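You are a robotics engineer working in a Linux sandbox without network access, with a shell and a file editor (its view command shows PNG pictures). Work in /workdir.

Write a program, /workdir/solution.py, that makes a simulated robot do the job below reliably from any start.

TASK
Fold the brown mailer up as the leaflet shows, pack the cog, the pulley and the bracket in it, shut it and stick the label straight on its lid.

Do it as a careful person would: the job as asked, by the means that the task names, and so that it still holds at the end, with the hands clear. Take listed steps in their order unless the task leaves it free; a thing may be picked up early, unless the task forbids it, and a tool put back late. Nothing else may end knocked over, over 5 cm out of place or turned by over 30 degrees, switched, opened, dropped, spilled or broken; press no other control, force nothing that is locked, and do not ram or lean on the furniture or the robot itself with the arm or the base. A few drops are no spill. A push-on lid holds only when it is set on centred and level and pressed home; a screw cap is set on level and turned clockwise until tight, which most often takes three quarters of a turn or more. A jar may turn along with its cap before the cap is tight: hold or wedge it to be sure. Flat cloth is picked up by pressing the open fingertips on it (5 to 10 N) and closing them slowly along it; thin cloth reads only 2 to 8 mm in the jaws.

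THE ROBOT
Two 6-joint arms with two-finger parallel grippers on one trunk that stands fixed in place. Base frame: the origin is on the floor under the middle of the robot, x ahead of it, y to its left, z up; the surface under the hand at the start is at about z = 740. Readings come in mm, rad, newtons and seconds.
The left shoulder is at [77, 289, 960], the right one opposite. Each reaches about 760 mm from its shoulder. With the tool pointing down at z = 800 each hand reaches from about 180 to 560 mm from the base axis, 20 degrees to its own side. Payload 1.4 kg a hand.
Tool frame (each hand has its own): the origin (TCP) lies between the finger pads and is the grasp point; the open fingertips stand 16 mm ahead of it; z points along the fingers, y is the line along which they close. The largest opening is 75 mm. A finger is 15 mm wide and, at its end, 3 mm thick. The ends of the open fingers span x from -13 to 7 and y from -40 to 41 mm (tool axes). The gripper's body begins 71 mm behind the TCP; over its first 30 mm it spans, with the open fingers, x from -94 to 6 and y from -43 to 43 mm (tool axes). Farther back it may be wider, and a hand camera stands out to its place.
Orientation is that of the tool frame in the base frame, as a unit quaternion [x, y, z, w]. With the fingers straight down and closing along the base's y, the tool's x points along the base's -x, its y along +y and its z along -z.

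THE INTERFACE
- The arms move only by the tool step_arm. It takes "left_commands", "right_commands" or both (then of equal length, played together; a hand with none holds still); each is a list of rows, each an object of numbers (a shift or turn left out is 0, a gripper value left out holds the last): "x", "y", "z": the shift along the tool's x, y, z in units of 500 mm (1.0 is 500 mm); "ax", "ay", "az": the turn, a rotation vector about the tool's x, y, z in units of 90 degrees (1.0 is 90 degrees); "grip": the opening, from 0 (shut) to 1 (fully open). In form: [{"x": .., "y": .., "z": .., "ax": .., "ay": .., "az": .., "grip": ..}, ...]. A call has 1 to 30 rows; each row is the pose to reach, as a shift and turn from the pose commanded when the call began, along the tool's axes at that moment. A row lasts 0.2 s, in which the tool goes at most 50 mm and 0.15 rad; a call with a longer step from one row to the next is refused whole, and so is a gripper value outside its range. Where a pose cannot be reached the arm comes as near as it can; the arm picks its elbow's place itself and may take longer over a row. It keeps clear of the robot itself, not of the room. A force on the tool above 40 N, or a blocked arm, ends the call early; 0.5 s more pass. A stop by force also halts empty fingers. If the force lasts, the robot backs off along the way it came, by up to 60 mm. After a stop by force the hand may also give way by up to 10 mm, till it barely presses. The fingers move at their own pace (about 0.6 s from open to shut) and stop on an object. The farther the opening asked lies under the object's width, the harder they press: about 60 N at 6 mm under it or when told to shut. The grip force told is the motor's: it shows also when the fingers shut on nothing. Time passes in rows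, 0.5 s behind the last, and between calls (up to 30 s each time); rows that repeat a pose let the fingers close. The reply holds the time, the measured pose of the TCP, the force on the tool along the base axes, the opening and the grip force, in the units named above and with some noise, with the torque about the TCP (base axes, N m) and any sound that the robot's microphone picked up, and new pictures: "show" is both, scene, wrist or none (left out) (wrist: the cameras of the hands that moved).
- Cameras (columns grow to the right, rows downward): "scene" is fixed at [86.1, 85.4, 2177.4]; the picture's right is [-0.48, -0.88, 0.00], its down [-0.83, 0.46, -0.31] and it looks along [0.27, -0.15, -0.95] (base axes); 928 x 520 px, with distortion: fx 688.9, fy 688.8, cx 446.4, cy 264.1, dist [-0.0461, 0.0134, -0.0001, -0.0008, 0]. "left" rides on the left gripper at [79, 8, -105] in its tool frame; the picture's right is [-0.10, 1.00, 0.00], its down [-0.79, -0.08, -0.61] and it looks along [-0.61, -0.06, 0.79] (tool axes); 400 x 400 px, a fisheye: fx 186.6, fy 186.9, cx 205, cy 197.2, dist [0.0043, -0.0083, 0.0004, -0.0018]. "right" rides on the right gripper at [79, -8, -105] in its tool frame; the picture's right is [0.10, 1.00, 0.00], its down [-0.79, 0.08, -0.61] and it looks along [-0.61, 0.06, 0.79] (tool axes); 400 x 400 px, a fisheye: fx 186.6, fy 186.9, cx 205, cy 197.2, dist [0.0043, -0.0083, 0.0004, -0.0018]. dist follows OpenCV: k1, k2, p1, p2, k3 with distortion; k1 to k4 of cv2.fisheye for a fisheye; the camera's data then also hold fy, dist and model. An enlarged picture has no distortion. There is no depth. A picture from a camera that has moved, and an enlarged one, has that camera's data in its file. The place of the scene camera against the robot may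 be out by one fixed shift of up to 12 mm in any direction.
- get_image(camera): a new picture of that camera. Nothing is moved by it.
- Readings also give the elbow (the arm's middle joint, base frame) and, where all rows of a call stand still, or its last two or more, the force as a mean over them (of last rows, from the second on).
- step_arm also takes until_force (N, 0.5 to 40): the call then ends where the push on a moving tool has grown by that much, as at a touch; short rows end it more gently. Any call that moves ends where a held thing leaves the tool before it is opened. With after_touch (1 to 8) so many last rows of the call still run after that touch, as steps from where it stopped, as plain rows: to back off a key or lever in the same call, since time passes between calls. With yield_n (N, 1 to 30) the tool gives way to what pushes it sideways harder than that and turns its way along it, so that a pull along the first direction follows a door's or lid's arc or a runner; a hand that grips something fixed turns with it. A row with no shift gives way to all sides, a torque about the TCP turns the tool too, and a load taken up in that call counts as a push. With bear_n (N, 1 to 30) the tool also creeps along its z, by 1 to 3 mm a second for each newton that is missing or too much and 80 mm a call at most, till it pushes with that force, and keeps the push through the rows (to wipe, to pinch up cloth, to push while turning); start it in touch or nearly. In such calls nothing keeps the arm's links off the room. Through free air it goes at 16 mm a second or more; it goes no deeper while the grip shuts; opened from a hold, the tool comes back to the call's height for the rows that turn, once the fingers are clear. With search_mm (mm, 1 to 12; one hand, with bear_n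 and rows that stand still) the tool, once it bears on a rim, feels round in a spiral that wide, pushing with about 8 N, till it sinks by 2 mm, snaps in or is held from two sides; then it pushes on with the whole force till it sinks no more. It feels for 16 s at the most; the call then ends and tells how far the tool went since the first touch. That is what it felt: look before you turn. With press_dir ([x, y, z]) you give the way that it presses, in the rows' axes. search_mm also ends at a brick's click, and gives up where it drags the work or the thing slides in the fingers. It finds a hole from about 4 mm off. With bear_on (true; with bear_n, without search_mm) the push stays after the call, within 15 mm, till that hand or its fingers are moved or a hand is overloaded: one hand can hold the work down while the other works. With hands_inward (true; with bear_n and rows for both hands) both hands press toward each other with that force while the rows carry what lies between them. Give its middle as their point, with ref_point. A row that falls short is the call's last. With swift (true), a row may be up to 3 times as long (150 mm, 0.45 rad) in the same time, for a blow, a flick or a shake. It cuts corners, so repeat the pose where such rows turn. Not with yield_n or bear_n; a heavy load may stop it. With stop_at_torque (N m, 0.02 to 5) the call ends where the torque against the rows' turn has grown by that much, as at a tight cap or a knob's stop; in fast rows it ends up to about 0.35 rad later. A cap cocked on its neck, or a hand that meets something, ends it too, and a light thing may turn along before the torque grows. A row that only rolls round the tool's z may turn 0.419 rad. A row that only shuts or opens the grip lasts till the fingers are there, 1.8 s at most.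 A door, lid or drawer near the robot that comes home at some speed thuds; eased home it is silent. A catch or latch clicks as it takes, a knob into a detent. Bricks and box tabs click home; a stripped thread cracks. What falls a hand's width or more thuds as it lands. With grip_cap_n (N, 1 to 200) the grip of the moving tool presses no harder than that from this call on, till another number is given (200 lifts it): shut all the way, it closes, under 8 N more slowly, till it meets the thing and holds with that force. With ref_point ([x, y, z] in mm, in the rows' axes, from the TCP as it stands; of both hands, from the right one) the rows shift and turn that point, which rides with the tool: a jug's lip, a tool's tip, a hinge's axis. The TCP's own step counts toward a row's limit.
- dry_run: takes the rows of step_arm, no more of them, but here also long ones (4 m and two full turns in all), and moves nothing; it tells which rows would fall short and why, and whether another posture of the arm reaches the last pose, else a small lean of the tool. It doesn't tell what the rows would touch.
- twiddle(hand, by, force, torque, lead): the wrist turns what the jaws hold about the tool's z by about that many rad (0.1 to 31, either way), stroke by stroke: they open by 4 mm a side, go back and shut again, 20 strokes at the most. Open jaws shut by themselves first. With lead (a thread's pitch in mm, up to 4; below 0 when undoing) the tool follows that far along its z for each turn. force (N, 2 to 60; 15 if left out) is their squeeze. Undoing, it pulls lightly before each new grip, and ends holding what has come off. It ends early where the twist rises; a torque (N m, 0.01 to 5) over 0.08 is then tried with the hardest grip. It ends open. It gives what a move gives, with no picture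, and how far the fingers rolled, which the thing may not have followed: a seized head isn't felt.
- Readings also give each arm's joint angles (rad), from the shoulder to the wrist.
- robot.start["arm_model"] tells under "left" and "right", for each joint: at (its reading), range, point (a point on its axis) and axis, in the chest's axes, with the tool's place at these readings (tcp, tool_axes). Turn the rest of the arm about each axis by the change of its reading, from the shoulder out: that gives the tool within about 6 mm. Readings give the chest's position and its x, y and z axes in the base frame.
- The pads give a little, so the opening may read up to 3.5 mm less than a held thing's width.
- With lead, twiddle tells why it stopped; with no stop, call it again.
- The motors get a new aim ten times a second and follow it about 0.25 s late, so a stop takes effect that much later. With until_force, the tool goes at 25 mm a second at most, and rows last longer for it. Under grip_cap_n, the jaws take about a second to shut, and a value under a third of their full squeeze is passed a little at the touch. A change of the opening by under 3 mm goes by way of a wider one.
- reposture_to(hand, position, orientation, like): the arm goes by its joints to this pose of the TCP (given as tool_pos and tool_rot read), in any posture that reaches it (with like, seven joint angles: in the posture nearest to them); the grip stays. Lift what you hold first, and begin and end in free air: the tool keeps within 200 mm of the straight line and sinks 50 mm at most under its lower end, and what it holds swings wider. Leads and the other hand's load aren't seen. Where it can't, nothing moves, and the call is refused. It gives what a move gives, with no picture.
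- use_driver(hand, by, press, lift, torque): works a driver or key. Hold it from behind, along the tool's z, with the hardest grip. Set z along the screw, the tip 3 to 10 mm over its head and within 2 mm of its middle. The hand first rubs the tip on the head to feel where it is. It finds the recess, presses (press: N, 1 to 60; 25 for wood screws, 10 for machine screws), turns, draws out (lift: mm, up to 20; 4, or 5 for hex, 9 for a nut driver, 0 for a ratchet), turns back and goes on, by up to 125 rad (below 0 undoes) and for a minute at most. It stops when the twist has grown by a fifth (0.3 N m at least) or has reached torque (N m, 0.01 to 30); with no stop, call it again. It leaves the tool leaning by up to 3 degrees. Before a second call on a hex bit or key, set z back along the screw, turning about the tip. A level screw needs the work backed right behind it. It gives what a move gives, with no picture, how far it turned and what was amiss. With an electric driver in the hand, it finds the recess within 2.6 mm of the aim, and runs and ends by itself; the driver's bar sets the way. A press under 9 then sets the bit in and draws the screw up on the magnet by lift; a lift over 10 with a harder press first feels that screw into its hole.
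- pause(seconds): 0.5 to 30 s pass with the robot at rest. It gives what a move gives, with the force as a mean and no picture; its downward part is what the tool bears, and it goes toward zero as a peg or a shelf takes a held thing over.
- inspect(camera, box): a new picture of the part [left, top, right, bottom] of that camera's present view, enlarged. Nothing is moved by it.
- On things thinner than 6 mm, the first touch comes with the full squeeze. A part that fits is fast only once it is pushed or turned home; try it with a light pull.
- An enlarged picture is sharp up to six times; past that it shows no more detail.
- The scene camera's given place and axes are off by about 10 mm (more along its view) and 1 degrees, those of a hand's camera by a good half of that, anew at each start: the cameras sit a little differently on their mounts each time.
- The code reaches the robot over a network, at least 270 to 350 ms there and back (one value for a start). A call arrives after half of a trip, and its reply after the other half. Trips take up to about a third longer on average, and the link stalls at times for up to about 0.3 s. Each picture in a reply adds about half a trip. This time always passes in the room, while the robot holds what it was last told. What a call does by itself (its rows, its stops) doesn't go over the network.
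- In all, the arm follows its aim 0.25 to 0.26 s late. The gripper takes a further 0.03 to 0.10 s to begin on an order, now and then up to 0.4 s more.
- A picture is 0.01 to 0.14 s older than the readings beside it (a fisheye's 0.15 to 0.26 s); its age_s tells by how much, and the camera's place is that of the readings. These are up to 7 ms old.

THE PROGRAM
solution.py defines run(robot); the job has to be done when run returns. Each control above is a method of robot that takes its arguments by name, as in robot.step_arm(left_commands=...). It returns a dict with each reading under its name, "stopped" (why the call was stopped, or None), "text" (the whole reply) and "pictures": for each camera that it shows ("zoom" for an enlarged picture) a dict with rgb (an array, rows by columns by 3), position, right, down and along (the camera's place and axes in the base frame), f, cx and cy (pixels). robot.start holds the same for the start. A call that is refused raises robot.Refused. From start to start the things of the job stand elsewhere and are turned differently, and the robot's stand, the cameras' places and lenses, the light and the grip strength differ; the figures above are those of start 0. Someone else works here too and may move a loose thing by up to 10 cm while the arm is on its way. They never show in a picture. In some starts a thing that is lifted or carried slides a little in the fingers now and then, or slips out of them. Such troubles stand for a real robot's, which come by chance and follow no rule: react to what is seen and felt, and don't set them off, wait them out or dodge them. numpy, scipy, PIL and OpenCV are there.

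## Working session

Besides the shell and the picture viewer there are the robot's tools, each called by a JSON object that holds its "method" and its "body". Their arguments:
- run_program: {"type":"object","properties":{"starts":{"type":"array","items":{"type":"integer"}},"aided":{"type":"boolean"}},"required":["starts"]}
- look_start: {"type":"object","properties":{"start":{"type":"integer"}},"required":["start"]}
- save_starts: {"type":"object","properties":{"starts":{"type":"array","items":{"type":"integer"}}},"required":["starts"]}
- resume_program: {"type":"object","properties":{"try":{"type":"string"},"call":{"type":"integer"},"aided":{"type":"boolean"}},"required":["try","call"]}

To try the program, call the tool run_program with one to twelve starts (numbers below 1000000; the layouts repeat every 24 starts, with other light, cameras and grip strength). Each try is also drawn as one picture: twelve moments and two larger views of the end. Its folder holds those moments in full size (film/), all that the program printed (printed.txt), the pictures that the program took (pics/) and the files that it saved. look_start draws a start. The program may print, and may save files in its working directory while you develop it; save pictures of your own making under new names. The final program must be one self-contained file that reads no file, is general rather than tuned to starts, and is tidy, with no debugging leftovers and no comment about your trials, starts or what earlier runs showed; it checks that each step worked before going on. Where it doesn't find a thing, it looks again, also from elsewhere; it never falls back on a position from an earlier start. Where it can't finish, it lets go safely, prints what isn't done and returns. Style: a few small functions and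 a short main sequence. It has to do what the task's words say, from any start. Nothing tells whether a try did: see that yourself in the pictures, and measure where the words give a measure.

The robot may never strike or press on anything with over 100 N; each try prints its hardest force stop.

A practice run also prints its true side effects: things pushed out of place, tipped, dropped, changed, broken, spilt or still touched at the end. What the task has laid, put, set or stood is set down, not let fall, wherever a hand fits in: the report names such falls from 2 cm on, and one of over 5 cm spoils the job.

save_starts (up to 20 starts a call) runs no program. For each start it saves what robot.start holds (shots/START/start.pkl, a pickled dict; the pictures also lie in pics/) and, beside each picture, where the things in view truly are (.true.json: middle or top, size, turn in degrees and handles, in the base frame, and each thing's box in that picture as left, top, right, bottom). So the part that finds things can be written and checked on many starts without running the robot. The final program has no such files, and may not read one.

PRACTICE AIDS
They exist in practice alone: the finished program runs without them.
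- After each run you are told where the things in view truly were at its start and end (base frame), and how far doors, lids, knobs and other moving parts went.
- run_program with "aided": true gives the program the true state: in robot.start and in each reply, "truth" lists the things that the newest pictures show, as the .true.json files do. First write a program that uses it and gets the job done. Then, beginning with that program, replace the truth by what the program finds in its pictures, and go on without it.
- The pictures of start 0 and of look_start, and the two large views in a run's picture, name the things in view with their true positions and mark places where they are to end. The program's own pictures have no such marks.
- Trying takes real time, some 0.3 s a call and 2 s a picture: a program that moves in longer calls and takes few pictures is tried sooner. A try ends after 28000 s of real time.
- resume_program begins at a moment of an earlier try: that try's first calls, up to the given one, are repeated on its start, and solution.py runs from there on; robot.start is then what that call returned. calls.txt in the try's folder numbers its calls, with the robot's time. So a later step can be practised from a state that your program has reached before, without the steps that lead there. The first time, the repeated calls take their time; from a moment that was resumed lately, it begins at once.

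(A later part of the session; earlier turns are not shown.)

```bash
cd /workdir; cat dev/kin.py dev/box.py dev/arm.py
```

```text
import cv2
import numpy as np
from scipy.spatial.transform import Rotation as Rot

# ---------------------------------------------------------------- geometry
HANDS = ('left', 'right')
SIDE = {'left': 1.0, 'right': -1.0}
EX, EY, EZ = np.eye(3)
TIP = np.array([0.0, 0.0, 16.0])            # middle of the shut fingertips, tool frame


def vec(*v):
    return np.array(v, float)


def unit(v):
    v = np.asarray(v, float)
    return v / np.linalg.norm(v, axis=-1, keepdims=True)


def rotation(rotvec):
    return cv2.Rodrigues(np.asarray(rotvec, float))[0]


def rotvec(R):
    half = vec(R[2, 1] - R[1, 2], R[0, 2] - R[2, 0], R[1, 0] - R[0, 1]) / 2
    sin, cos = np.linalg.norm(half), (np.trace(R) - 1) / 2
    return half * np.arctan2(sin, cos) / max(sin, 1e-30) if cos > -0.99 else Rot.from_matrix(R).as_rotvec()


def turn(axis, degrees):
    return rotation(np.asarray(axis, float) * np.radians(degrees))


def frame(R=np.eye(3), p=(0, 0, 0)):
    T = np.eye(4)
    T[:3, :3], T[:3, 3] = R, p
    return T


def inverse(T):
    return frame(T[:3, :3].T, -T[:3, :3].T @ T[:3, 3])


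def apply(T, points):
    return np.asarray(points, float) @ T[:3, :3].T + T[:3, 3]


def about(point, axis, degrees):
    R = turn(axis, degrees)
    return frame(R, point - R @ point)


def nudge(six):
    return frame(rotation(six[3:6]), six[:3])


def blend(A, B, t):
    R = A[:3, :3] @ rotation(t * rotvec(A[:3, :3].T @ B[:3, :3]))
    return frame(R, A[:3, 3] + t * (B[:3, 3] - A[:3, 3]))


def aim(z, x):
    """Tool axes with the fingers along z and the camera side as near to x as can be."""
    z = unit(z)
    x = unit(np.asarray(x, float) - z * np.dot(x, z))
    return np.column_stack([x, np.cross(z, x), z])


def wrap(degrees, period=360.0):
    return (degrees + period / 2) % period - period / 2


# ---------------------------------------------------------------- arm kinematics
Q_REST = vec(0, 0, np.pi / 2, np.pi / 2, np.pi / 2, 0)
Q_LOW = vec(-2.583, -1.536, 0.035, -1.536, 0.035, -2.059)
Q_HIGH = vec(3.019, 2.059, 3.054, 1.536, 3.107, 2.059)


def chain(hand, q):
    """Frames of the six links and of the fingertips at joint angles q."""
    s = SIDE[hand]
    y = 300 * s
    joints = (((60, y, 919), -s * EZ), ((80, y, 960), EY), ((80, y, 1224), EY),
              ((325, y, 1284), EY), ((325, y, 1210), s * EX), ((325, y, 1175), s * EZ))
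    T, points, axes = np.eye(4), [], []
    for (p, axis), angle in zip(joints, np.degrees(q - Q_REST)):
        points.append(apply(T, p))
        axes.append(T[:3, :3] @ axis)
        T = T @ about(vec(*p), axis, angle)
    tips = T @ frame(np.diag([-1.0, 1, -1]), (281, y, 1043.7 - TIP[2]))
    return np.array(points), np.array(axes), tips


def jacobian(points, axes, p):
    return np.vstack([np.cross(axes, p - points).T, axes.T])


def solve_arm(hand, T, q=None):
    """Joint angles that put the fingertips at T, and by how much (rad) they stay inside their ranges."""
    if q is None:
        d = T[:3, 3] - 170 * T[:3, 2] - 44 * T[:3, 0] - vec(60, 300 * SIDE[hand], 0)
        q = vec(-SIDE[hand] * np.arctan2(d[1], d[0]), 0.6, 1.6, 0.8, np.pi / 2, 0)
    for _ in range(60):
        points, axes, now = chain(hand, q)
        error = np.r_[(T[:3, 3] - now[:3, 3]) / 300, rotvec(T[:3, :3] @ now[:3, :3].T)]
        if np.abs(error).max() < 1e-4:
            q[5] = wrap(q[5], 2 * np.pi)
            return q, min((q - Q_LOW).min(), (Q_HIGH - q).min(), q[2] - 0.3)
        J = jacobian(points, axes, now[:3, 3]) / vec(300, 300, 300, 1, 1, 1)[:, None]
        step = np.linalg.solve(J.T @ J + 1e-3 * np.eye(6), J.T @ error)
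        q = q + step / max(1.0, np.abs(step).max() / 0.4)
    return q, -1.0
from kin import *
import cv2
from scipy.optimize import least_squares

# ---------------------------------------------------------------- the mailer
# Box frame: origin on the table under the middle of the floor panel, x to the right wall, y to the lid.
TABLE = 740.0
CARD = 2.8
HALF_LENGTH, HALF_DEPTH, WALL = 93.2, 51.5, 68.0
EAR_FOLD, WING_FOLD, LID_FOLD, TUCK_FOLD = 89.9, 82.2, 119.5, 219.3


def mirrored(points, sx, sy):
    points = np.array(points, float) * (sx, sy)
    return points if sx * sy > 0 else points[::-1]


def both_halves(right_half):
    return np.vstack([right_half, mirrored(right_half, -1, 1)])


def cut_panels():
    """Each panel of the flat blank: its parent, a point on its crease, the crease's axis and its outline."""
    ear = [(89.9, 54.4), (133, 54.4), (136.8, 58), (136.8, 100.9), (112.5, 115.3), (89.9, 116.9)]
    wing = [(82.2, 121.6), (91.4, 122.7), (101.2, 126.1), (111.2, 132.1), (120.9, 140), (130.5, 150.5),
            (140.4, 163.6), (140.4, 190.8), (82.2, 212.1)]
    notch = [(0, -108.2), (6, -109.3), (9.6, -113), (10.9, -119.3)]
    panels = {
        'floor': (None, None, None, both_halves([(HALF_LENGTH, -HALF_DEPTH), (HALF_LENGTH, HALF_DEPTH)])),
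        'front': ('floor', (0, -HALF_DEPTH), -EX, both_halves(notch + [(90.5, -119.3), (90.5, -HALF_DEPTH)])[:-1]),
        'back': ('floor', (0, HALF_DEPTH), EX, both_halves([(90.5, HALF_DEPTH), (90.5, LID_FOLD)])),
        'lid': ('back', (0, LID_FOLD), EX, both_halves([(WING_FOLD, LID_FOLD), (WING_FOLD, TUCK_FOLD)])),
        'tuck': ('lid', (0, TUCK_FOLD), EX, both_halves(
            [(77, TUCK_FOLD), (77, 256.6), (75.4, 266), (69.8, 274.6), (61.4, 280.2), (51.6, 282.1)])),
    }
    for s, side in ((-1, 'left'), (1, 'right')):
        def add(name, parent, fold, outline, sy=1):
            panels[f'{side} {name}'] = (parent, (s * fold, 0), -s * EY, mirrored(outline, s, sy))
        add('front ear', 'front', EAR_FOLD, ear, -1)
        add('back ear', 'back', EAR_FOLD, ear)
        add('outer', 'floor', HALF_LENGTH, [(93.2, -52.7), (161.3, -52.7), (161.3, 52.7), (93.2, 52.7)])
        add('top', f'{side} outer', 161.3, [(161.3, -49), (168.1, -48.7), (168.1, 48.7), (161.3, 49)])
        add('inner', f'{side} top', 168.1, [(168.1, -48.7), (232.5, -45.6), (232.5, -9.7), (235.4, -8.4),
                                            (235.4, 8.4), (232.5, 9.7), (232.5, 45.6), (168.1, 48.7)])
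        add('wing', 'lid', WING_FOLD, wing)
    return panels


PANELS = cut_panels()


def panel_frames(folds):
    """Where each panel's flat coordinates go, in the box frame, with the creases at these angles."""
    frames = {'floor': np.eye(4)}
    for name, (parent, point, axis, _) in list(PANELS.items())[1:]:
        frames[name] = frames[parent] @ about(vec(*point, CARD / 2), axis, folds.get(name, 0.0))
    return frames


def on_blank(points):
    return np.array([any(cv2.pointPolygonTest(np.float32(panel[3]), (float(x), float(y)), False) >= 0
                         for panel in PANELS.values()) for x, y in points])


def rim(outline, step):
    """Points spread along a counter-clockwise outline, and their outward normals."""
    points, normals = [], []
    for a, b in zip(outline, np.roll(outline, -1, 0)):
        n = int(np.linalg.norm(b - a) / step)
        for t in (np.arange(n) + 0.5) / max(n, 1):
            points.append(a + t * (b - a))
            normals.append(unit((b[1] - a[1], a[0] - b[0])))
    return np.reshape(points, (-1, 2)), np.reshape(normals, (-1, 2))


def blank_rim():
    points, normals = map(np.vstack, zip(*(rim(panel[3], 5) for panel in PANELS.values())))
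    free = ~on_blank(points + normals) & ~on_blank(points + 10 * normals)
    return np.pad(points[free], ((0, 0), (0, 1))), np.pad(normals[free], ((0, 0), (0, 1)))


RIM, RIM_NORMALS = blank_rim()
from cam import *
import re
from typing import NamedTuple

# ---------------------------------------------------------------- the arms
OPEN = 75.0
STIFFNESS = vec(80, 80, 80, 10, 10, 10)             # N m a radian
FRICTION = vec(.004, .007, .004, .004, .004, .004)  # rad by which a joint trails its command
# Prior spread of an arm's errors: its base, joint zeros, sag under gravity, play, and the camera's mount.
ERROR_SPREAD = np.array([[4, 4, 4, .012, .015, .012], [.012, .012, .012, .04, .03, .03],
                         [0, .001, .001, .005, .005, 0], [0, 0, 0, .002, .002, 0], [6, 6, 8, .008, .008, .008]])


class Failed(Exception):
    """A step that could not be brought about."""


def gravity_torques(hand, q):
    points, axes, tips = chain(hand, q)
    centres = np.array([points[0], (points[1] + points[2]) / 2, (points[2] + points[3]) / 2, points[4], points[5],
                        apply(tips, (-44, 0, -85))])
    weights = vec(0, 1.47, 0.98, 0.47, 0.4, 0.75) * 9.81e-3
    arms = np.array([weights[j:] @ (centres[j:] - points[j]) for j in range(6)])
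    return arms[:, 0] * axes[:, 1] - arms[:, 1] * axes[:, 0]


def true_tips(hand, q, errors, load=None):
    """Where the fingertips really are when the motors read q."""
    load = gravity_torques(hand, q) if load is None else load
    foot = frame(p=(60, 300 * SIDE[hand], 900))
    bent = q + errors[1] + errors[2] * load + errors[3] * np.tanh(load / 0.1)
    return foot @ nudge(errors[0]) @ inverse(foot) @ chain(hand, bent)[2]


class Step(NamedTuple):
    """A point of a path: the fingertips' pose, the jaws' opening, the push (N, base axes) and the part of the hand
    that pushes (fingertip frame). None keeps the last."""
    pose: np.ndarray = None
    grip: float = None
    push: np.ndarray = None
    part: np.ndarray = None


FREE = np.zeros(3)


class Hand:
    """One arm: its calibration, its last command and its last readings. Poses are those of the fingertips."""

    def __init__(self, name, start):
        self.name, self.side = name, SIDE[name]
        self.errors = np.zeros_like(ERROR_SPREAD)
        self.friction = FRICTION
        self.read(start)
        self.mount = inverse(self.reading) @ View(start['pictures'][name]).pose
        self.grip = self.opening
        self.anchor(self.q, True)

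    def read(self, reply):
        def get(key):
            return reply[f'{self.name}_{key}']
        self.reading = frame(Rot.from_quat(get('tool_rot')).as_matrix(), get('tool_pos')) @ frame(p=TIP)
        self.q = solve_arm(self.name, self.reading, np.delete(get('joint angles'), 2))[0]
        self.opening = get('opening')
        self.force = np.array(reply.get(f'{self.name}_mean force', get('ft_force')))

    def anchor(self, q, adrift=False):
        """Take these angles as the command. After a stop it is known only roughly: the hand is adrift."""
        self.goal_q = self.command_q = q
        self.push, self.part, self.lead, self.adrift = FREE, FREE, np.zeros(6), adrift

    @property
    def pose(self):
        return true_tips(self.name, self.q, self.errors)

    @property
    def goal(self):
        return true_tips(self.name, self.goal_q, self.errors)

    @property
    def camera(self):
        return self.pose @ self.mount @ nudge(self.errors[4])

    def joints(self, T, q=None):
        """The motor angles at which the fingertips really are at T, and their margin to the joints' ends."""
        if q is None:
            q = solve_arm(self.name, T)[0]
        for _ in range(2):
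            q, margin = solve_arm(self.name, chain(self.name, q)[2] @ inverse(true_tips(self.name, q, self.errors)) @ T, q)
        return q, margin

    def step(self, row=None):
        """The step that a planned row stands for, or the present command."""
        if row is None:
            return Step(self.goal, self.grip, self.push, self.part)
        return Step(true_tips(self.name, row[:6], self.errors), row[6], row[7:10], row[10:])

    def is_free(self):
        return not self.push.any() and self.opening < self.grip + 1 and self.goal[2, 3] > TABLE + 90

    def margin(self, *poses):
        return min(self.joints(T)[1] for T in poses)

    def plan(self, path, speed):
        """One (motor angles, opening, push, part) a row along a path of steps, at this speed (mm a second)."""
        rows, now, q = [], self.step(), self.goal_q
        for to in path:
            to = to if isinstance(to, Step) else Step(to)
            to = Step(*(a if b is None else b for a, b in zip(now if to.push is None else now._replace(part=FREE), to)))
            now = now if now.push.any() else now._replace(part=to.part)
            strain = np.linalg.norm(to.push - now.push)
            angle = np.linalg.norm(rotvec(now.pose[:3, :3].T @ to.pose[:3, :3])) + 0.025 * strain
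            length = np.linalg.norm(to.pose[:3, 3] - now.pose[:3, 3]) + 2 * strain
            n = int(max(max(length, 80 * angle) / (0.2 * speed), angle / 0.1, abs(to.grip - now.grip) / min(25, 0.2 * speed))) + 1
            for t in np.arange(1, n + 1) / n:
                q, margin = self.joints(blend(now.pose, to.pose, t), q)
                if margin < -0.02:
                    raise Failed(f'the {self.name} arm cannot reach {np.round(to.pose[:3, 3])} {q.round(2)}')
                rows.append(np.hstack([q, *(a + t * (b - a) for a, b in zip(now[1:], to[1:]))]))
            now = to
        return rows

    def advance(self, row):
        """Take up a planned row. The command runs ahead of it by the joints' friction and by their give under the push."""
        q, self.grip, self.push, self.part = row[:6], row[6], row[7:10], row[10:]
        self.lead = np.clip(self.lead + 3 * (q - self.goal_q), -self.friction, self.friction)
        points, axes, tips = chain(self.name, q)
        give = self.push @ jacobian(points, axes, apply(tips, self.part))[:3] / 1000 / STIFFNESS
        self.goal_q, self.command_q = q, np.clip(q + self.lead + give, Q_LOW + 0.005, Q_HIGH - 0.005)

    def commands(self, rows):
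        def tcp():
            return chain(self.name, self.command_q)[2] @ frame(p=-TIP)
        origin, commands = inverse(tcp()), []
        for row in rows:
            jaws = {} if row[6] == self.grip else {'grip': float(np.clip(row[6] / OPEN, 0, 1))}
            self.advance(row)
            T = origin @ tcp()
            values = [*T[:3, 3] / 500, *rotvec(T[:3, :3]) / (np.pi / 2)]
            commands.append(dict(zip(('x', 'y', 'z', 'ax', 'ay', 'az'), map(float, values)), **jaws))
        return commands


class Rig:
    """The robot with both hands and the scene camera, in the frame of the table."""

    def __init__(self, robot):
        self.robot = robot
        self.left, self.right = self.hands = [Hand(name, robot.start) for name in HANDS]
        self.scene = View(robot.start['pictures']['scene'])
        self.clicks = 0

    def take(self, reply):
        self.clicks += 'click' in reply['text']
        for hand in self.hands:
            hand.read(reply)
        return reply

    def move(self, hand, *path, **options):
        return self.move_both({hand: path}, **options)

    def move_both(self, paths, speed=150, loose=True, **options):
        """Follow one path for each hand, all ending together. Tells whether they were followed to the end.
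        Where the jaws are only loose round the work, losing touch with it is no reason to stop."""
        plans = {hand: hand.plan(path, speed) for hand, path in paths.items()}
        n = max(map(len, plans.values()))
        plans = {hand: [plan[((i + 1) * len(plan) - 1) // n] for i in range(n)] for hand, plan in plans.items()}
        first = jolts = 0
        while first < n:
            rows = {f'{hand.name}_commands': hand.commands(plan[first:first + 30]) for hand, plan in plans.items()}
            resting = {hand: hand.q for hand in self.hands if hand not in plans}
            reply = self.take(self.robot.step_arm(**rows, **options))
            if not reply['stopped'] and 'out of reach' not in reply['text']:
                first += 30
                continue
            first += int(re.search(r'row (\d+)', reply['stopped'] or reply['text'])[1])
            wanted = {hand: hand.step(plans[hand][first - 1] if hand in plans else None) for hand in self.hands}
            for hand in self.hands:
                if reply['stopped'] or f'{hand.name} hand out of reach' in reply['text']:
                    hand.anchor(resting.get(hand, hand.q), True)
            jolts += 'left the tool' not in (reply['stopped'] or '')
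            if not loose or not reply['stopped'] or jolts > 1:
                return False
            if not self.move_both({hand: [step] for hand, step in wanted.items()}, loose=False):
                return False
        for hand in plans:
            if hand.adrift and hand.is_free():
                self.jump(hand, hand.goal)
        return True

    def jump(self, hand, T):
        """Go through free air by the joints."""
        q = hand.joints(T, hand.goal_q)[0]
        tcp = chain(hand.name, q)[2] @ frame(p=-TIP)
        self.take(self.robot.reposture_to(hand=hand.name, position=tcp[:3, 3].tolist(),
                                          orientation=Rot.from_matrix(tcp[:3, :3]).as_quat().tolist(),
                                          like=np.insert(q, 2, 0).tolist()))
        hand.anchor(q)

    def wait(self, seconds=0.5):
        self.take(self.robot.pause(seconds=seconds))

    def hand_view(self, hand):
        return View(self.robot.get_image(camera=hand.name)['pictures'][hand.name], hand.camera)

    def scene_view(self, points=None):
        """A picture from the scene camera, enlarged to these points if any are given."""
        if points is None:
            return View(self.robot.get_image(camera='scene')['pictures']['scene'], self.scene.pose)
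        pixels, size = self.scene.project(points), vec(*self.scene.rgb.shape[1::-1])
        low, high = np.clip(pixels.min(0), 0, size - 20), np.clip(pixels.max(0), 20, size)
        picture = self.robot.inspect(camera='scene', box=[int(v) for v in (*low, *high)])['pictures']['zoom']
        return View(picture, self.scene.pose)
```

```bash
cd /workdir; cat dev/fold.py dev/steps.py
```

```text
from calib import *

# ---------------------------------------------------------------- handling the mailer
def posture(point, heading, pitch=0.0, bank=0.0, part=(0, 0, 0)):
    """A pose of the right hand: camera toward heading, leaning that way by pitch and to the right of it by bank.
    This part of the hand (fingertip frame) lies at the point."""
    axes = turn(EZ, heading) @ turn(EY, pitch) @ turn(EX, bank) @ np.diag([1.0, -1, -1])
    return frame(axes, point) @ frame(p=-vec(*part))


def pointing(point, azimuth, dip, roll, part=(0, 0, 0)):
    """A pose of the right hand: fingers toward azimuth, dipping by dip, the camera rolled from below toward the left."""
    axes = turn(EZ, azimuth) @ turn(EY, dip) @ turn(EX, roll) @ aim(EX, -EZ)
    return frame(axes, point) @ frame(p=-vec(*part))


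def arc(centre, radius, degrees, start, toward=EZ):
    return vec(*centre) + radius * (np.cos(np.radians(degrees)) * start + np.sin(np.radians(degrees)) * toward)


def sweep(first, last, step=10.0):
    return np.linspace(first, last, int(abs(last - first) / step) + 2)


class Mailer:
    def __init__(self, rig, pose):
        self.rig, self.pose, self.folds = rig, pose, {}

    def path(self, hand, steps):
        """Steps given for the right hand in the box frame, as this hand has to take them."""
        flip = np.diag([-hand.side, 1, 1, 1])
        steps = [step if isinstance(step, Step) else Step(step) for step in steps]
        return [Step(None if pose is None else self.pose @ flip @ pose @ np.diag([1, -hand.side, 1, 1]), grip,
                     None if push is None else (self.pose @ flip)[:3, :3] @ vec(*push),
                     None if part is None else vec(1, -hand.side, 1) * part) for pose, grip, push, part in steps]

    def move(self, hand, *steps, **options):
        return self.rig.move(hand, *self.path(hand, steps), **options)

    def move_both(self, paths, **options):
        return self.rig.move_both({hand: self.path(hand, steps) for hand, steps in paths.items()}, **options)

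    def press(self, hand, pose, grip, force, height=25):
        self.move(hand, Step(frame(p=height * EZ) @ pose, grip))
        self.move(hand, pose, Step(push=-force * EZ), speed=60)

    def release(self, hand, height=40):
        self.rig.move(hand, Step(push=FREE), frame(p=height * EZ) @ hand.goal, speed=100)

    def slide(self, target, spots, force=9.0):
        """Press both hands on these spots (box frame) and slide the blank toward a pose."""
        start, hands = self.pose, self.rig.hands
        def step(hand, t, height=2.0, press=force):
            at, ahead = (apply(blend(start, target, u), (*spots[hand], height)) for u in (t, t + 0.01))
            return Step(frame(aim((0.25, -0.3 * hand.side, -1), (-1, hand.side, 0)), at), 0.0, press * (0.55 * unit(ahead - at) - EZ))
        self.rig.move_both({hand: [step(hand, 0, 30, 0)] for hand in hands})
        self.rig.move_both({hand: [step(hand, 0, press=0), Step(push=-force * EZ), *(step(hand, t) for t in np.linspace(0, 1, 7)),
                                   Step(push=-force * EZ), Step(push=FREE), step(hand, 1, 30, 0)] for hand in hands}, speed=50)
        self.pose = target


def shift(*p):
    return frame(p=p)
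from fold import *

FLOOR_HOLD = pointing((33, 0, 3), 178, 62, 0, (6, 0, 0))
REAR_HOLD = pointing((44, 28, 3), 190, 62, 0, (6, 0, 0))
BOX_HOLD = posture((32, 2, 3), -90, 36, -13, (6, 0, 0))
FLAP_HOLD = posture((-143, 0, 3), -82, 12, -43, (6, 0, 0))
HOLD = 19.0
SHUT = (Step(grip=0), Step(), Step())


def handle(y, pitch, slope=50):
    """The pose that pinches the raised end of the side flap."""
    return about(vec(168, 0, 1.4), EY, 90 - slope) @ posture((168, y, 48), -90, pitch)


def regrip(box, hand, pose):
    box.move(hand, Step(grip=12), pose, *SHUT)


def lift_flap(box, hand, helper):
    """Raise the end of a flat side flap by pressing a finger against its edge, pinch it, and start both its creases."""
    def edge(angle, radius, push=FREE):
        opening = np.interp(angle, (20, 80), (50, 20))
        return Step(posture(arc((166, 0, 0), radius, angle, EX), -90, 0, -6, (0, -opening / 2, 0)), opening, push)
    c = (-hand.side * 150, 0, 0)
    box.expect(check=0)
    box.move_both({hand: [Step(posture((220, 0, 90), -90), 50)], helper: [Step(shift(120, 0, 90) @ FLAP_HOLD, 0)]})
    box.press(helper, FLAP_HOLD, 0, 14)
    box.move(hand, edge(15, 82))
    box.move(hand, edge(0, 77), edge(0, 77, -2 * EZ), edge(0, 69.5, -2 * EZ), speed=40)
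    box.move_both({hand: [Step(push=(-9, 0, -2))], helper: [Step(push=(-5, 0, -16))]}, speed=40)
    box.move(hand, *(edge(a, 69.5, -arc(FREE, 9 * min(1, (75 - a) / 40), max(0, a - 10), EX)) for a in sweep(5, 55)), speed=60)
    box.move_both({hand: [edge(68, 62, -2 * EX), edge(76, 52, -2 * EX), Step(handle(0, 0, 76), 12, FREE), *SHUT],
                   helper: [Step(push=-15 * EZ)]}, speed=60)
    box.peek('lift', hand, c)
    box.move(hand, *(Step(shift(-2, 0, 4) @ handle(0, 0, a), None, (-4, 0, 8)) for a in (76, 86)), speed=60)
    box.peek('pull', hand, c)
    box.move(hand, Step(push=FREE), *(handle(0, 0, a) for a in sweep(85, 50)))
    box.expect(**{hand.name + '_top': 20, hand.name + '_inner': 25})


def tipped(angle):
    """The floor tipped up about its back crease (above 0) or its front crease (below 0)."""
    return about(vec(0, np.copysign(HALF_DEPTH, angle), CARD / 2), -EX, angle)


def twist(box, hand, grasp, first, last):
    box.move(hand, *(tipped(a) @ grasp for a in sweep(first, last)), speed=80)


def carry(box, hand, target):
    """Slide the blank to a new place by its pinched flap."""
    grasp = inverse(box.pose) @ hand.goal
    box.rig.move(hand, *(blend(box.pose, target, t) @ grasp for t in np.linspace(0, 1, 5)), speed=80)
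    box.pose = target


def take_handle(box, hand, grasp):
    box.move(hand, Step(handle(0, 0, 55) @ shift(0, 0, -70), 40), handle(0, 0, 45) @ shift(0, 0, -30))
    box.move(hand, handle(0, 0, 45), Step(grip=15), grasp, *SHUT, speed=80)


def leave_handle(box, hand):
    box.move(hand, Step(grip=25), handle(0, 0, 48), handle(0, 0, 55) @ shift(0, 0, -70))


def start_walls(box):
    left, right = box.rig.hands
    lift_flap(box, right, left)
    leave_handle(box, right)
    box.release(left, 60)
    box.look((100, 0, 0))
    lift_flap(box, left, right)
    grasp = handle(5, -20)
    regrip(box, left, grasp)
    box.release(right, 30)
    box.press(right, posture((30, -85, 3), 0, 25, 5, (6, 0, 0)), 0, HOLD)
    twist(box, left, grasp, 0, -58)
    twist(box, left, grasp, -58, -30)
    box.release(right, 100)
    twist(box, left, grasp, -30, 0)
    box.press(right, posture((55, 113, 3), 0, 35, 0, (6, 0, 0)), 0, HOLD, 60)
    regrip(box, left, handle(-20, 38))
    for grasp, first, top, rest, then in ((handle(-20, 38), 0, 60, 30, handle(-20, 80)), (handle(-20, 80), 30, 88, 46, handle(0, 20))):
        twist(box, left, grasp, first, top)
        twist(box, left, grasp, top, rest)
        regrip(box, left, tipped(rest) @ then)
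    box.release(right, 20)
    box.move(right, posture((220, 113, 60), 0, 35, 0), shift(190, 0, 150) @ FLOOR_HOLD)
    twist(box, left, handle(0, 20), 46, -4)
    box.peek('back', back=40, front=26, left_inner=45, check=1)


def against_handle(box, steps, **options):
    """The right hand pushes along the box's depth, and the left one, on the flap, takes the counter force."""
    left, right = box.rig.hands
    grasp, counter = handle(0, 0), []
    for step in steps:
        (x, y, z), (_, along, down) = apply(step.pose, step.part), step.push
        height = max(0, z + down * (HALF_DEPTH - y * np.sign(along)) / max(abs(along), 0.1))
        counter.append(Step(grasp, None, (0, -along * min(1, 0.4 + height / 40), 0), apply(inverse(grasp), (-x, y, height))))
    box.move_both({right: steps, left: counter}, **options)


def overbend_back(box):
    left, right = box.rig.hands
    def behind(a, push=0.0, radius=None):
        lean = (np.interp(a, (62, 100, 160), v) for v in ((160, 195, 192), (48, 45, 43), (100, 80, 58)))
        radius = radius or np.interp(a, (62, 100, 125, 133), (190, 165, 88, 56))
        tip = arc(arc((60, HALF_DEPTH, 1.4), radius, a, EY), 3, a - 90, EY)
        return Step(pointing(tip, *lean, (6, 0, 0)), 0, arc(FREE, push / radius, a + 90, EY), FREE)
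    start = behind(53).pose
    box.move(right, shift(130, -130, 60) @ start, shift(100, 0, 0) @ start)
    box.expect(check=0)
    twist(box, left, handle(0, 0), 0, -30)
    box.peek('tilted')
    box.move(right, start, behind(60))
    twist(box, left, handle(0, 0), -30, 0)
    box.peek('flat')
    for a0, a1 in ((62, 100), (100, 125), (125, 133), (133, 146), (146, 152)):
        against_handle(box, [behind(a, np.interp(a, (50, 85, 133, 146, 152), (0, 220, 220, 550, 750))) for a in sweep(a0, a1)], speed=100)
        box.peek(a1, right, (0, 60, 0), (6, 0, 0), back=a1)
    against_handle(box, [behind(a, np.interp(a, (85, 150), (0, 150))) for a in sweep(150, 72, 6)])
    box.expect(check=1, back=87)
    box.move(right, shift(100, 0, 20) @ behind(72).pose, shift(190, 0, 150) @ FLOOR_HOLD)
    box.look()


def overbend_front(box):
    left, right = box.rig.hands
    def hook(a, push=0.0):
        tip = arc(arc((55, -HALF_DEPTH, 0), WALL, a, -EY), -13, max(a, 70), -EY)
        return Step(posture(tip, 0, 25, 20, (0, 22, 0)), 44, arc(FREE, push, a + 90 + max(0, 45 - a), -EY))
    box.press(right, REAR_HOLD, 0, HOLD, 60)
    leave_handle(box, left)
    box.look()
    box.move(left, Step(shift(0, -20, 60) @ hook(25).pose, 44), shift(0, -10, 0) @ hook(25).pose)
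    box.expect(check=0)
    box.move(left, *(hook(a, np.interp(a, (25, 58, 140), (0, 4, 6.5))) for a in sweep(25, 140)), speed=60)
    box.peek('hook', left, part=(0, 22, 0), front=140)
    for a, f in ((148, 11), (153, 14)):
        box.move(left, hook(a, f), speed=60)
        box.peek('hook', left, part=(0, 22, 0))
    box.move(left, *(hook(a, np.interp(a, (80, 140), (0, 5))) for a in sweep(140, 76)), shift(0, -3, 60) @ hook(76).pose)
    box.expect(check=1, front=84)
    box.look()
    take_handle(box, left, handle(0, 0))
    box.release(right, 100)


def fold_ear(box, hand, side):
    name = hand.name + ('_back_ear' if side > 0 else '_front_ear')
    leans = ((168, 165), (32, 40), (-40, -32)) if side > 0 else ((162, 180), (36, 48), (-35, -22))
    def at(a, push=0.0):
        tip = arc((EAR_FOLD, side * 55.5, 23), 38, a - 7, EX, -side * EY)
        return Step(pointing(tip, *(np.interp(a, (0, 135), v) for v in leans)), 0,
                    arc(-EZ * push * np.interp(a, (70, 130), (0, 0.8)), push, a + 90, EX, -side * EY))
    start = shift(0, min(0, side * 6), 0) @ at(-28).pose
    box.move(hand, Step(shift(80, 0, 40) @ start @ frame(turn(EZ, 15)), 0), shift(30, 0, 10) @ start, start)
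    box.expect(check=0)
    last = 158 if side > 0 else 140
    for a0, a1 in ((-5, 110), (110, last)):
        box.move(hand, *(at(a, np.interp(a, (0, 20, 60, 140), (0, 1.5, 1.8, 3.3))) for a in sweep(a0, a1)), speed=50)
        box.peek(a1, hand, (-hand.side * 40, side * 50, 0), **{name: a1})
    box.move(hand, *(at(a, np.interp(a, (80, 140), (0, 2.5))) for a in sweep(last, 55, 20)))
    box.expect(check=1, **{name: 77})
    box.move(hand, shift(60, 0, 50) @ at(55).pose)
    box.look((-hand.side * 40, side * 50, 0))


def raise_side(box, hand):
    def carried(a):
        return shift(*arc((HALF_LENGTH - 168, 0, 0), 74.8, a, EX)) @ handle(-10, 25, np.interp(a, (0, 88), (50, 102)))
    n, c = hand.name, (-hand.side * 90, 0, 0)
    box.expect(check=0)
    take_handle(box, hand, carried(0))
    box.move(hand, *map(carried, sweep(0, 88)), speed=80)
    box.peek('raised', hand, c, **{n + '_outer': 80})
    box.move(hand, *map(carried, sweep(88, 50)), Step(grip=30), shift(0, 0, 40) @ carried(50))
    box.expect(**{n + '_outer': 40})
    box.look(c)


def straddle(x, z, opening, tilt, push=FREE, lean=27, y=-12):
    return Step(about(vec(x, y, z), EX, lean) @ posture((x, y, z), -90, 0, -tilt, (6, opening / 2, 0)), opening, vec(*push))


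def roll_side(box, hand):
    def over(a):
        tip = arc(arc((HALF_LENGTH, 0, 0), 74.8, a, EX), 45, a + np.interp(a, (48, 90), (36, 62)), EX)
        return straddle(*tip[::2], 60, min(40, a + 6))
    n, c = hand.name, (-hand.side * 80, 0, 0)
    box.move(hand, straddle(210, 150, 60, 20), straddle(200, 80, 60, 30))
    box.move(hand, *map(over, sweep(26, 90)), straddle(48, 76, 52, 25, (0, 0, -2), 30, -5),
             straddle(52, 52, 44, 10, (0, 0, -1.5), 38, 10), speed=60)
    box.peek('over', hand, c, (6, 22, 0), **{n + '_outer': 90, n + '_back_ear': 90, n + '_front_ear': 90})
    box.move(hand, straddle(65, 36, 30, 0, (0, 0, -2), 38, 15), straddle(80, 32, 15, 0, (0, 0, -1), 38, 15),
             straddle(84.5, 30, 8, 0, FREE, 38, 15), speed=40)
    box.peek('closed', hand, c, (6, 4, 0), **{n + '_top': 90, n + '_inner': 90})


def palm(grip, force, tilt=0):
    """The hand astride the rolled wall, pressing its top with the palm."""
    pose = about(vec(90, 0, 72), EY, -tilt) @ straddle(85, 10, 10, 0, FREE, 40, 32).pose
    return Step(pose, grip, -force * EZ, (6, 0, -87))


def behind_lid(a, push=0.0):
    return Step(pointing(arc((62, HALF_DEPTH + 3, 1), 185, a, EY), 165, 45, 100, (6, 0, 0)), 0, -push * EY)


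def before_front(a, push=0.0):
    return Step(posture(arc((70, -53, 1), 55, a, -EY), -75, 22, -22, (-6, 0, 0)), 0, push * EY)


def hold_back(box, hand):
    box.move(hand, shift(140, -130, 60) @ behind_lid(55).pose, Step(shift(110, 0, 0) @ behind_lid(55).pose, 0), behind_lid(57))
    box.expect(check=0)
    box.move(hand, behind_lid(75, 0.2), behind_lid(92, 0.6), speed=60)
    box.peek('back', hand, (0, 70, 0), (6, 0, 0))


def leave_back(box, hand):
    box.move(hand, behind_lid(65), shift(110, 0, 20) @ behind_lid(65).pose, shift(140, -130, 60) @ behind_lid(55).pose)
    box.expect(check=1, back=83)


def push_front(box, hand):
    box.move(hand, shift(20, 0, 110) @ before_front(50).pose, before_front(50))
    box.move(hand, before_front(75, 0.5), before_front(90, 1.5), speed=40)
    box.peek('front', hand, (0, -70, 0), (-6, 0, 0), front=90)
    box.move(hand, before_front(60), shift(20, 0, 110) @ before_front(55).pose)


def square_walls(box, hand):
    hold_back(box, hand)
    leave_back(box, hand)
    box.look((0, 70, 0))
    push_front(box, hand)
    box.look((0, -70, 0))


def press_home(box, hand):
    c = (-hand.side * 80, 0, 0)
    clicks = box.rig.clicks
    for stroke in [((22, 13, 3), (12, 13))] + [((6, force), (12, force)) for force in (20, 27, 27, 27, 27, 27)]:
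        if box.rig.clicks == clicks:
            box.move(hand, palm(*stroke[0]), Step(), Step(), palm(*stroke[1]), Step(), Step(), speed=40)
            box.peek(stroke, hand, c, (6, 0, 0)); box.fine(hand.name)
    box.move(hand, palm(12, 0), speed=80)
    box.expect(**{hand.name + '_top': 90, hand.name + '_inner': 90})


def lock_side(box, hand, helper):
    c = (-hand.side * 80, 0, 0)
    box.expect(check=0)
    box.move(helper, Step(push=FREE), shift(25, 0, 20) @ BOX_HOLD)
    box.move(helper, shift(40, -10, 90) @ BOX_HOLD, shift(140, -130, 60) @ behind_lid(55).pose)
    box.move(hand, palm(13, 0), palm(13, 6), palm(22, 6), speed=40)
    box.look(c)
    hold_back(box, helper)
    press_home(box, hand)
    leave_back(box, helper)
    box.look(c)


def leave_side(box, hand):
    box.move(hand, Step(push=FREE), straddle(75, 30, 30, 0, FREE, 35, 12), straddle(75, 100, 30, 0, FREE, 35, -20), speed=80)
    box.move(hand, straddle(180, 160, 30, 0, FREE, 20, -60))


def hold_side(box, hand):
    box.move(hand, Step(grip=16), straddle(82, 40, 16, 0, FREE, 25, 0), speed=80)
    box.move(hand, *SHUT, Step(push=-5 * EZ))


def make_side(box, hand):
    fold_ear(box, hand, 1)
    fold_ear(box, hand, -1)
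    box.store()
    square_walls(box, hand)
    box.store()
    raise_side(box, hand)
    box.all()
    roll_side(box, hand)
    box.all()
    box.store()
```

```bash
cd /workdir; cat dev/shut.py dev/exp.py
```

```text
from steps import *

# ---------------------------------------------------------------- shutting the lid
HINGE = vec(0, 54.5, 69.4)
LID = TUCK_FOLD - LID_FOLD


def swung(lid, tuck=0.0):
    """How the upright lid, or its tuck flap, moves as their creases bend."""
    return shift(0, np.interp(lid, (0, 15), (0, -4)), 0) @ about(HINGE, EX, lid) @ about(HINGE + LID * EZ, EX, tuck)


def take_side(box, hand):
    def at(z, opening):
        return Step(posture((89.5, -28 - 1.0 * (z - 52), z), -90, 48, 0, (6, 0, 0)), opening)
    box.move(hand, Step(shift(60, 0, 40) @ at(100, 30).pose, 30), at(100, 30))
    box.move(hand, at(53, 30), *SHUT, Step(push=-5 * EZ), speed=80)


def drop_side(box, hand):
    box.move(hand, Step(grip=16, push=FREE), posture((91, -86, 110), -90, 48, 0, (6, 0, 0)), speed=80)
    box.move(hand, posture((200, -80, 150), -90, 25))


def steady(box, hand):
    """Bear on the top of a side wall from outside, clear of the lid's way."""
    pose = about(vec(88, 5, 71), EY, 45) @ posture((88, 5, 71), -90, 10, 0, (6, 4.5, 0))
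    box.move(hand, Step(shift(70, -30, 50) @ pose, 9), shift(20, 0, 5) @ pose)
    box.move(hand, shift(0, 0, 3) @ pose, Step(), Step(), Step(pose, None, -9 * EZ), speed=40)


def fold_tuck(box, hand):
    spot = HINGE + (46, 1.4, LID + 34)
    def at(a, opening=None, push=0.0):
        lid = np.interp(a, (30, 88, 150), (-2, -18, -14))
        pose = swung(lid, a) @ about(spot, EX, np.interp(a, (88, 150), (0, -95))) @ pointing(spot, 180, 22, 0, (6, -(opening or 2) / 2, 0))
        return Step(pose, opening, push * unit((HINGE - apply(swung(lid, a), spot)) * (0, 1, 1)))
    start = at(0).pose
    box.move(hand, Step(shift(100, -40, 0) @ start @ frame(turn(EX, 15)), 50), shift(50, 0, 10) @ start, start, *SHUT)
    box.expect(check=0)
    box.move(hand, *map(at, sweep(0, 88)), speed=80)
    box.peek('tuck', hand, (0, 50, 150))
    for a0, a1 in ((95, 115), (115, 130)):
        box.move(hand, *(at(a, np.interp(a, (88, 130), (4, 30)), np.interp(a, (88, 130), (5, 7))) for a in sweep(a0, a1)), speed=60)
        box.peek('tuck', hand, (0, 50, 150))
    box.move(hand, *(at(a, 40) for a in sweep(120, 80, 20)), shift(70, 0, 5) @ at(80, 40).pose)
    box.expect(check=1, tuck=80)
    box.move(hand, shift(100, -40, 0) @ start @ frame(turn(EX, 15)))


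def fold_wing(box, hand):
    def at(x, y, opening):
        return Step(pointing(HINGE + (WING_FOLD + x, 2 + y, 45), np.interp(x, (-20, 60), (180, 155)), 25, 0, (0, opening / 2, 0)), opening)
    c = (-hand.side * 70, 50, 120)
    box.move(hand, Step(shift(0, 0, 70) @ at(90, 25, 58).pose, 58), at(85, 25, 58), at(42, 25, 58))
    box.expect(check=0)
    box.move(hand, *(at(*arc(FREE, 46, a, EX, -EY)[:2], 58) for a in sweep(-20, 70)), speed=80)
    box.peek('wing', hand, c)
    box.move(hand, *(at(*arc(FREE, 46, a, EX, -EY)[:2], 58) for a in sweep(70, 120)), speed=80)
    box.peek('wing', hand, c)
    box.move(hand, at(-35, -22, 30), at(-39, -6, 7), Step(), Step(), speed=60)
    box.peek('wing', hand, c)
    box.move(hand, at(-30, -35, 45), at(0, -45, 58), at(30, -35, 58), shift(0, 0, 60) @ at(90, -35, 58).pose)
    box.expect(check=1, **{hand.name + '_wing': 92})
    box.look(c)


def tuck_in(box, hand):
    def astride(lid, depth, opening, push=0.0, slack=0.0, pull=0.0):
        rear = apply(swung(lid), HINGE + (15, 1.4 + slack, LID - depth))
        pose = about(rear, EX, np.interp(lid, (0, 65), (0, 40))) @ posture(rear, 0, 30, 0, (6, -opening / 2, 0))
        return Step(pose, opening, swung(lid)[:3, :3] @ (0, 0.3 * push - pull, -push))
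    def on_lid(lid, force):
        return Step(posture(apply(swung(lid), HINGE + (15, 2, LID - 16)), 0, 30, 0, (6, -20, 0)), 40, -force * swung(lid)[:3, 1])
    start = astride(0, -30, 58, slack=14)
    box.move(hand, Step(shift(100, -40, 20) @ start.pose, 58), shift(0, 0, 25) @ start.pose)
    box.expect(check=0)
    for a in ((0, -15, 60, 2, 12), (0, 5, 60, 3, 12), (0, 22, 54, 4, 8), (0, 34, 28, 2), (20, 34, 28, 0, 0, 1.5), (45, 34, 28, 0, 0, 2.5), (66, 34, 28, 0, 0, 3), (76, 34, 28, 0, 0, 3.3), (76, 14, 34, -1.5, 0, 2.5)):
        box.move(hand, astride(*a), speed=50)
        box.peek(a, hand, (0, 0, 100), lid=a[0], tuck=110)
    for lid, force in ((80, 3), (88, 4), (90, 8)):
        box.move(hand, on_lid(lid, force), speed=50)
        box.peek((lid, force), hand, (0, 0, 100), lid=lid, tuck=90)
    box.release(hand, 60)
    box.look()
from shape import *
from shut import *
import traceback
def restore(S,path):
    rig=Rig.__new__(Rig);rig.robot=S;rig.clicks=0
    rig.hands,rig.scene,B,G=pickle.load(open(path,'rb'));rig.left,rig.right=rig.hands
    for h in rig.hands:
        if not hasattr(h,'adrift'): h.adrift=True
        if not hasattr(h,'part'): h.part=FREE
        if not hasattr(h,'goal_q'): h.friction=FRICTION;h.anchor(h.command_q)
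    return rig,B,G
def store(rig,B,G): pickle.dump((rig.hands,rig.scene,B,G),open(f'state{rig.robot.n}.pkl','wb'));rig.robot.log('stored')
def runner(go,n0):
    def run(robot):
        S=Spy(robot,n0)
        try: go(S)
        except Exception: S.log(' '.join(l.strip().replace('File "/workdir/','') for l in traceback.format_exc().split('\n')[2:] if not l.startswith('    '))[-600:])
    return run
def gap(rig):
    g=arm_gap(*[parts(h.name,h.q,h.opening) for h in rig.hands]);return f'gap {g[0]:.0f} {g[1]}/{g[2]}'
def body_gap(ps):
    A,n=cloud([p for p in ps if p[0] not in('upper','elbow')]);d=np.maximum(A[:,0]-162,A[:,2]-860);k=d.argmin();return d[k],n[k]
def table_gap(ps):
    A,n=cloud([p for p in ps if p[0][:3] not in('upp','elb')]);d=A[:,2]-TABLE+5*np.isin(n,('f+0','f-0'));k=d.argmin();return d[k],n[k]
def both_gaps(ps,pc):
    w=lambda P:[p for p in P if p[0] in('l4','j5','fore')];a=arm_gap(*map(w,pc))
    return [arm_gap(*ps),arm_gap(*pc)+('cmd',),(a[0]-20,a[1],a[2],'cmd'),(lambda b:(b[0]-22,b[1],b[2]))(arm_gap(*map(w,ps)))]
def offset(h):
    D=inverse(chain(h.name,h.goal_q)[2]@frame(p=-TIP))@chain(h.name,h.command_q)[2]@frame(p=-TIP);return np.linalg.norm(D[:3,3]),np.linalg.norm(rotvec(D[:3,:3]))
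class Dry(Rig):
    """offline: follows goals exactly, reports clearances"""
    def move_both(self,paths,speed=150,**o):
        import inspect
        fr=[f for f in inspect.stack() if 'exp.py' not in f.filename and 'arm.py' not in f.filename and f.function not in ('move','move_both','press','release')][0]
        plans={h:h.plan(p,max(speed,100)) for h,p in paths.items()};n=max(map(len,plans.values()))
        g=(99,);b=(99,);t=(99,);c=(99,);m=9;off=0
        for i in range(n):
            for h,p in plans.items(): h.advance(p[((i+1)*len(p)-1)//n]);h.q=h.goal_q;h.opening=h.grip;m=min(m,(h.command_q-Q_LOW).min(),(Q_HIGH-h.command_q).min())
            off=max(off,*(max(offset(h)[0],offset(h)[1]*345) for h in plans))
            if i%2 and i<n-1: continue
            ps=[parts(h.name,h.q,h.grip) for h in self.hands];pc=[parts(h.name,h.command_q,h.grip) for h in self.hands]
            g=min(g,*both_gaps(ps,pc));b=min(b,*map(body_gap,pc));t=min(t,*[table_gap(parts(h.name,h.q,h.grip,h.goal)) for h in self.hands])
            if self.box.folds.get('check',1): c=min(c,self.box.card_gap(paths))
        w=[f'{k} {v[0]:.0f} {" ".join(v[1:])}' for k,v,l in (('arms',g,10),('body',b,8),('table',t,1),('card',c,5)) if v[0]<l]+([f'margin {m:.2f}'] if m<.08 else [])+([f'offset {off:.0f}'] if off>122 else [])
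        if w: print(f'{fr.function}:{fr.lineno}',w)
        return True
    def jump(self,h,T):
        q,m=h.joints(T);assert m>0,'jump unreachable';h.q=q;h.anchor(q)
    def wait(self,s=0): pass
    def scene_view(self,p=None): pass
    def hand_view(self,h): pass
class DrySpy:
    n=0;dry=True;truth=[]
    def log(s,*a): pass
    def state(s): return ''
    changes=state
class Lab:
    def __init__(s,S,path):
        s.S=S;s.rig,s.B,s.G=restore(S,path);s.dry=isinstance(S,DrySpy);s.folds={}
        if s.dry: s.rig.__class__=Dry
    def P(s,p,z=-EZ,x=-EY,o=(0,0,0)): return s.B@frame(aim(z,x),p)@frame(p=-np.array(o,float))
    def F(s,*f): return s.B[:3,:3]@vec(*f)
    def rep(s,tag,h,o=(0,0,0)):
        I=inverse(s.B);f=lambda v:' '.join(f'{x:.0f}' for x in v)
        s.S.log(tag,'goal',f(apply(I@h.goal,o)),'| is',f(apply(I@h.pose,o)),'| F',' '.join(f'{x:.1f}' for x in h.force@s.B[:3,:3]),'|',s.S.state())
    def look(s,c=(0,0,0),r=130):
        if s.dry: return
        v=s.rig.scene_view(apply(s.B,vec(*c)+r*np.array([(-1,-1,0),(1,1,0),(-1,1,0),(1,-1,0)])))
        s.B=s.G@true_box(s.S.truth,False);s.folds.update(true_folds(s.S.truth));return v
    def store(s):
        if not s.dry: store(s.rig,s.B,s.G)

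class LabBox(Mailer):
    def __init__(s,S,path):
        s.S=S;s.rig,s.pose,s.G=restore(S,path);s.dry=isinstance(S,DrySpy);s.folds={}
        if isinstance(s.G,tuple): s.G,s.folds=s.G
        if s.dry: s.rig.__class__=Dry;s.rig.box=s
        else: S.folds={**s.folds,**S.folds};S.folds.pop('check',0);S.changes()
    def rep(s,tag,h,part=(0,0,0)):
        I=np.diag([-h.side,1,1,1])@inverse(s.pose);f=lambda v:' '.join(f'{x:.0f}' for x in v);o=vec(*part)*(1,-h.side,1)
        s.S.log(tag,f(apply(I@h.goal,o)),'|',f(apply(I@h.pose,o)),'| F',' '.join(f'{x:.1f}' for x in I[:3,:3]@h.force),'|',s.S.changes())
    def look(s,c=(0,0,0),r=130,tag='look'):
        if s.dry: return
        v=s.rig.scene_view(apply(s.pose,vec(*c)+r*np.array([(-1,-1,0),(1,1,0),(-1,1,0),(1,-1,0)])))
        s.pose=s.G@true_box(s.S.truth,False);s.folds.update(s.S.folds);s.S.log(tag,s.S.changes());return v
    def store(s):
        if not s.dry: store(s.rig,s.pose,(s.G,s.folds))
    def card_gap(s,hands):
        out=[(99,)]
        for h in hands:
            ps=[p for p in parts(h.name,h.q,h.grip,h.goal) if p[0] not in('f+0','f-0','f+1','f-1')]
            out+=[(d,h.name[0]+':'+n) for d,n in panel_gaps(ps,s.pose,s.folds)]
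        return min(out)
    def expect(s,**k):
        if s.dry: s.folds.update({a.replace('_',' '):v for a,v in k.items()})
    def peek(s,tag,hand=None,c=(0,0,0),part=(0,0,0),**k):
        if s.dry:
            s.expect(**k);g=s.card_gap(s.rig.hands)
            if k and g[0]<5: print('peek',tag,f'{g[0]:.0f}',g[1])
            return
        s.rig.scene_view(apply(s.pose,vec(*c)+(60 if c[2]>140 else 130)*np.array([(-1,-1,0),(1,1,0),(-1,1,0),(1,-1,0)])))
        if hand: s.rep(tag,hand,part)
        else: s.S.log(tag,s.S.changes())
    def wrist(s,h,c,r=40):
        if s.dry: return
        v=View(s.S.get_image(camera=h.name)['pictures'][h.name],h.camera);u,w=v.project(apply(s.pose,c))
        u,w=np.clip((u,w),r,400-r);s.S.inspect(camera=h.name,box=[int(x) for x in (u-r,w-r,u+r,w+r)])
    def all(s,tag='all'):
        if s.dry: return
        for c in ((0,-70,0),(0,90,30),(90,0,0),(-90,0,0)):
            s.rig.scene_view(apply(s.pose,vec(*c)+45*np.array([(-1,-1,0),(1,1,0),(-1,1,0),(1,-1,0)])))
        s.S.log(tag,s.S.changes())
    def fine(s,side):
        if not s.dry: s.S.log('   ',*(f"{s.S.folds.get(side+' '+k,0):.1f}" for k in ('outer','top','inner')),*(f"{s.S.folds[k]:.1f}" for k in ('front','back')),[h.opening for h in s.rig.hands])
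```

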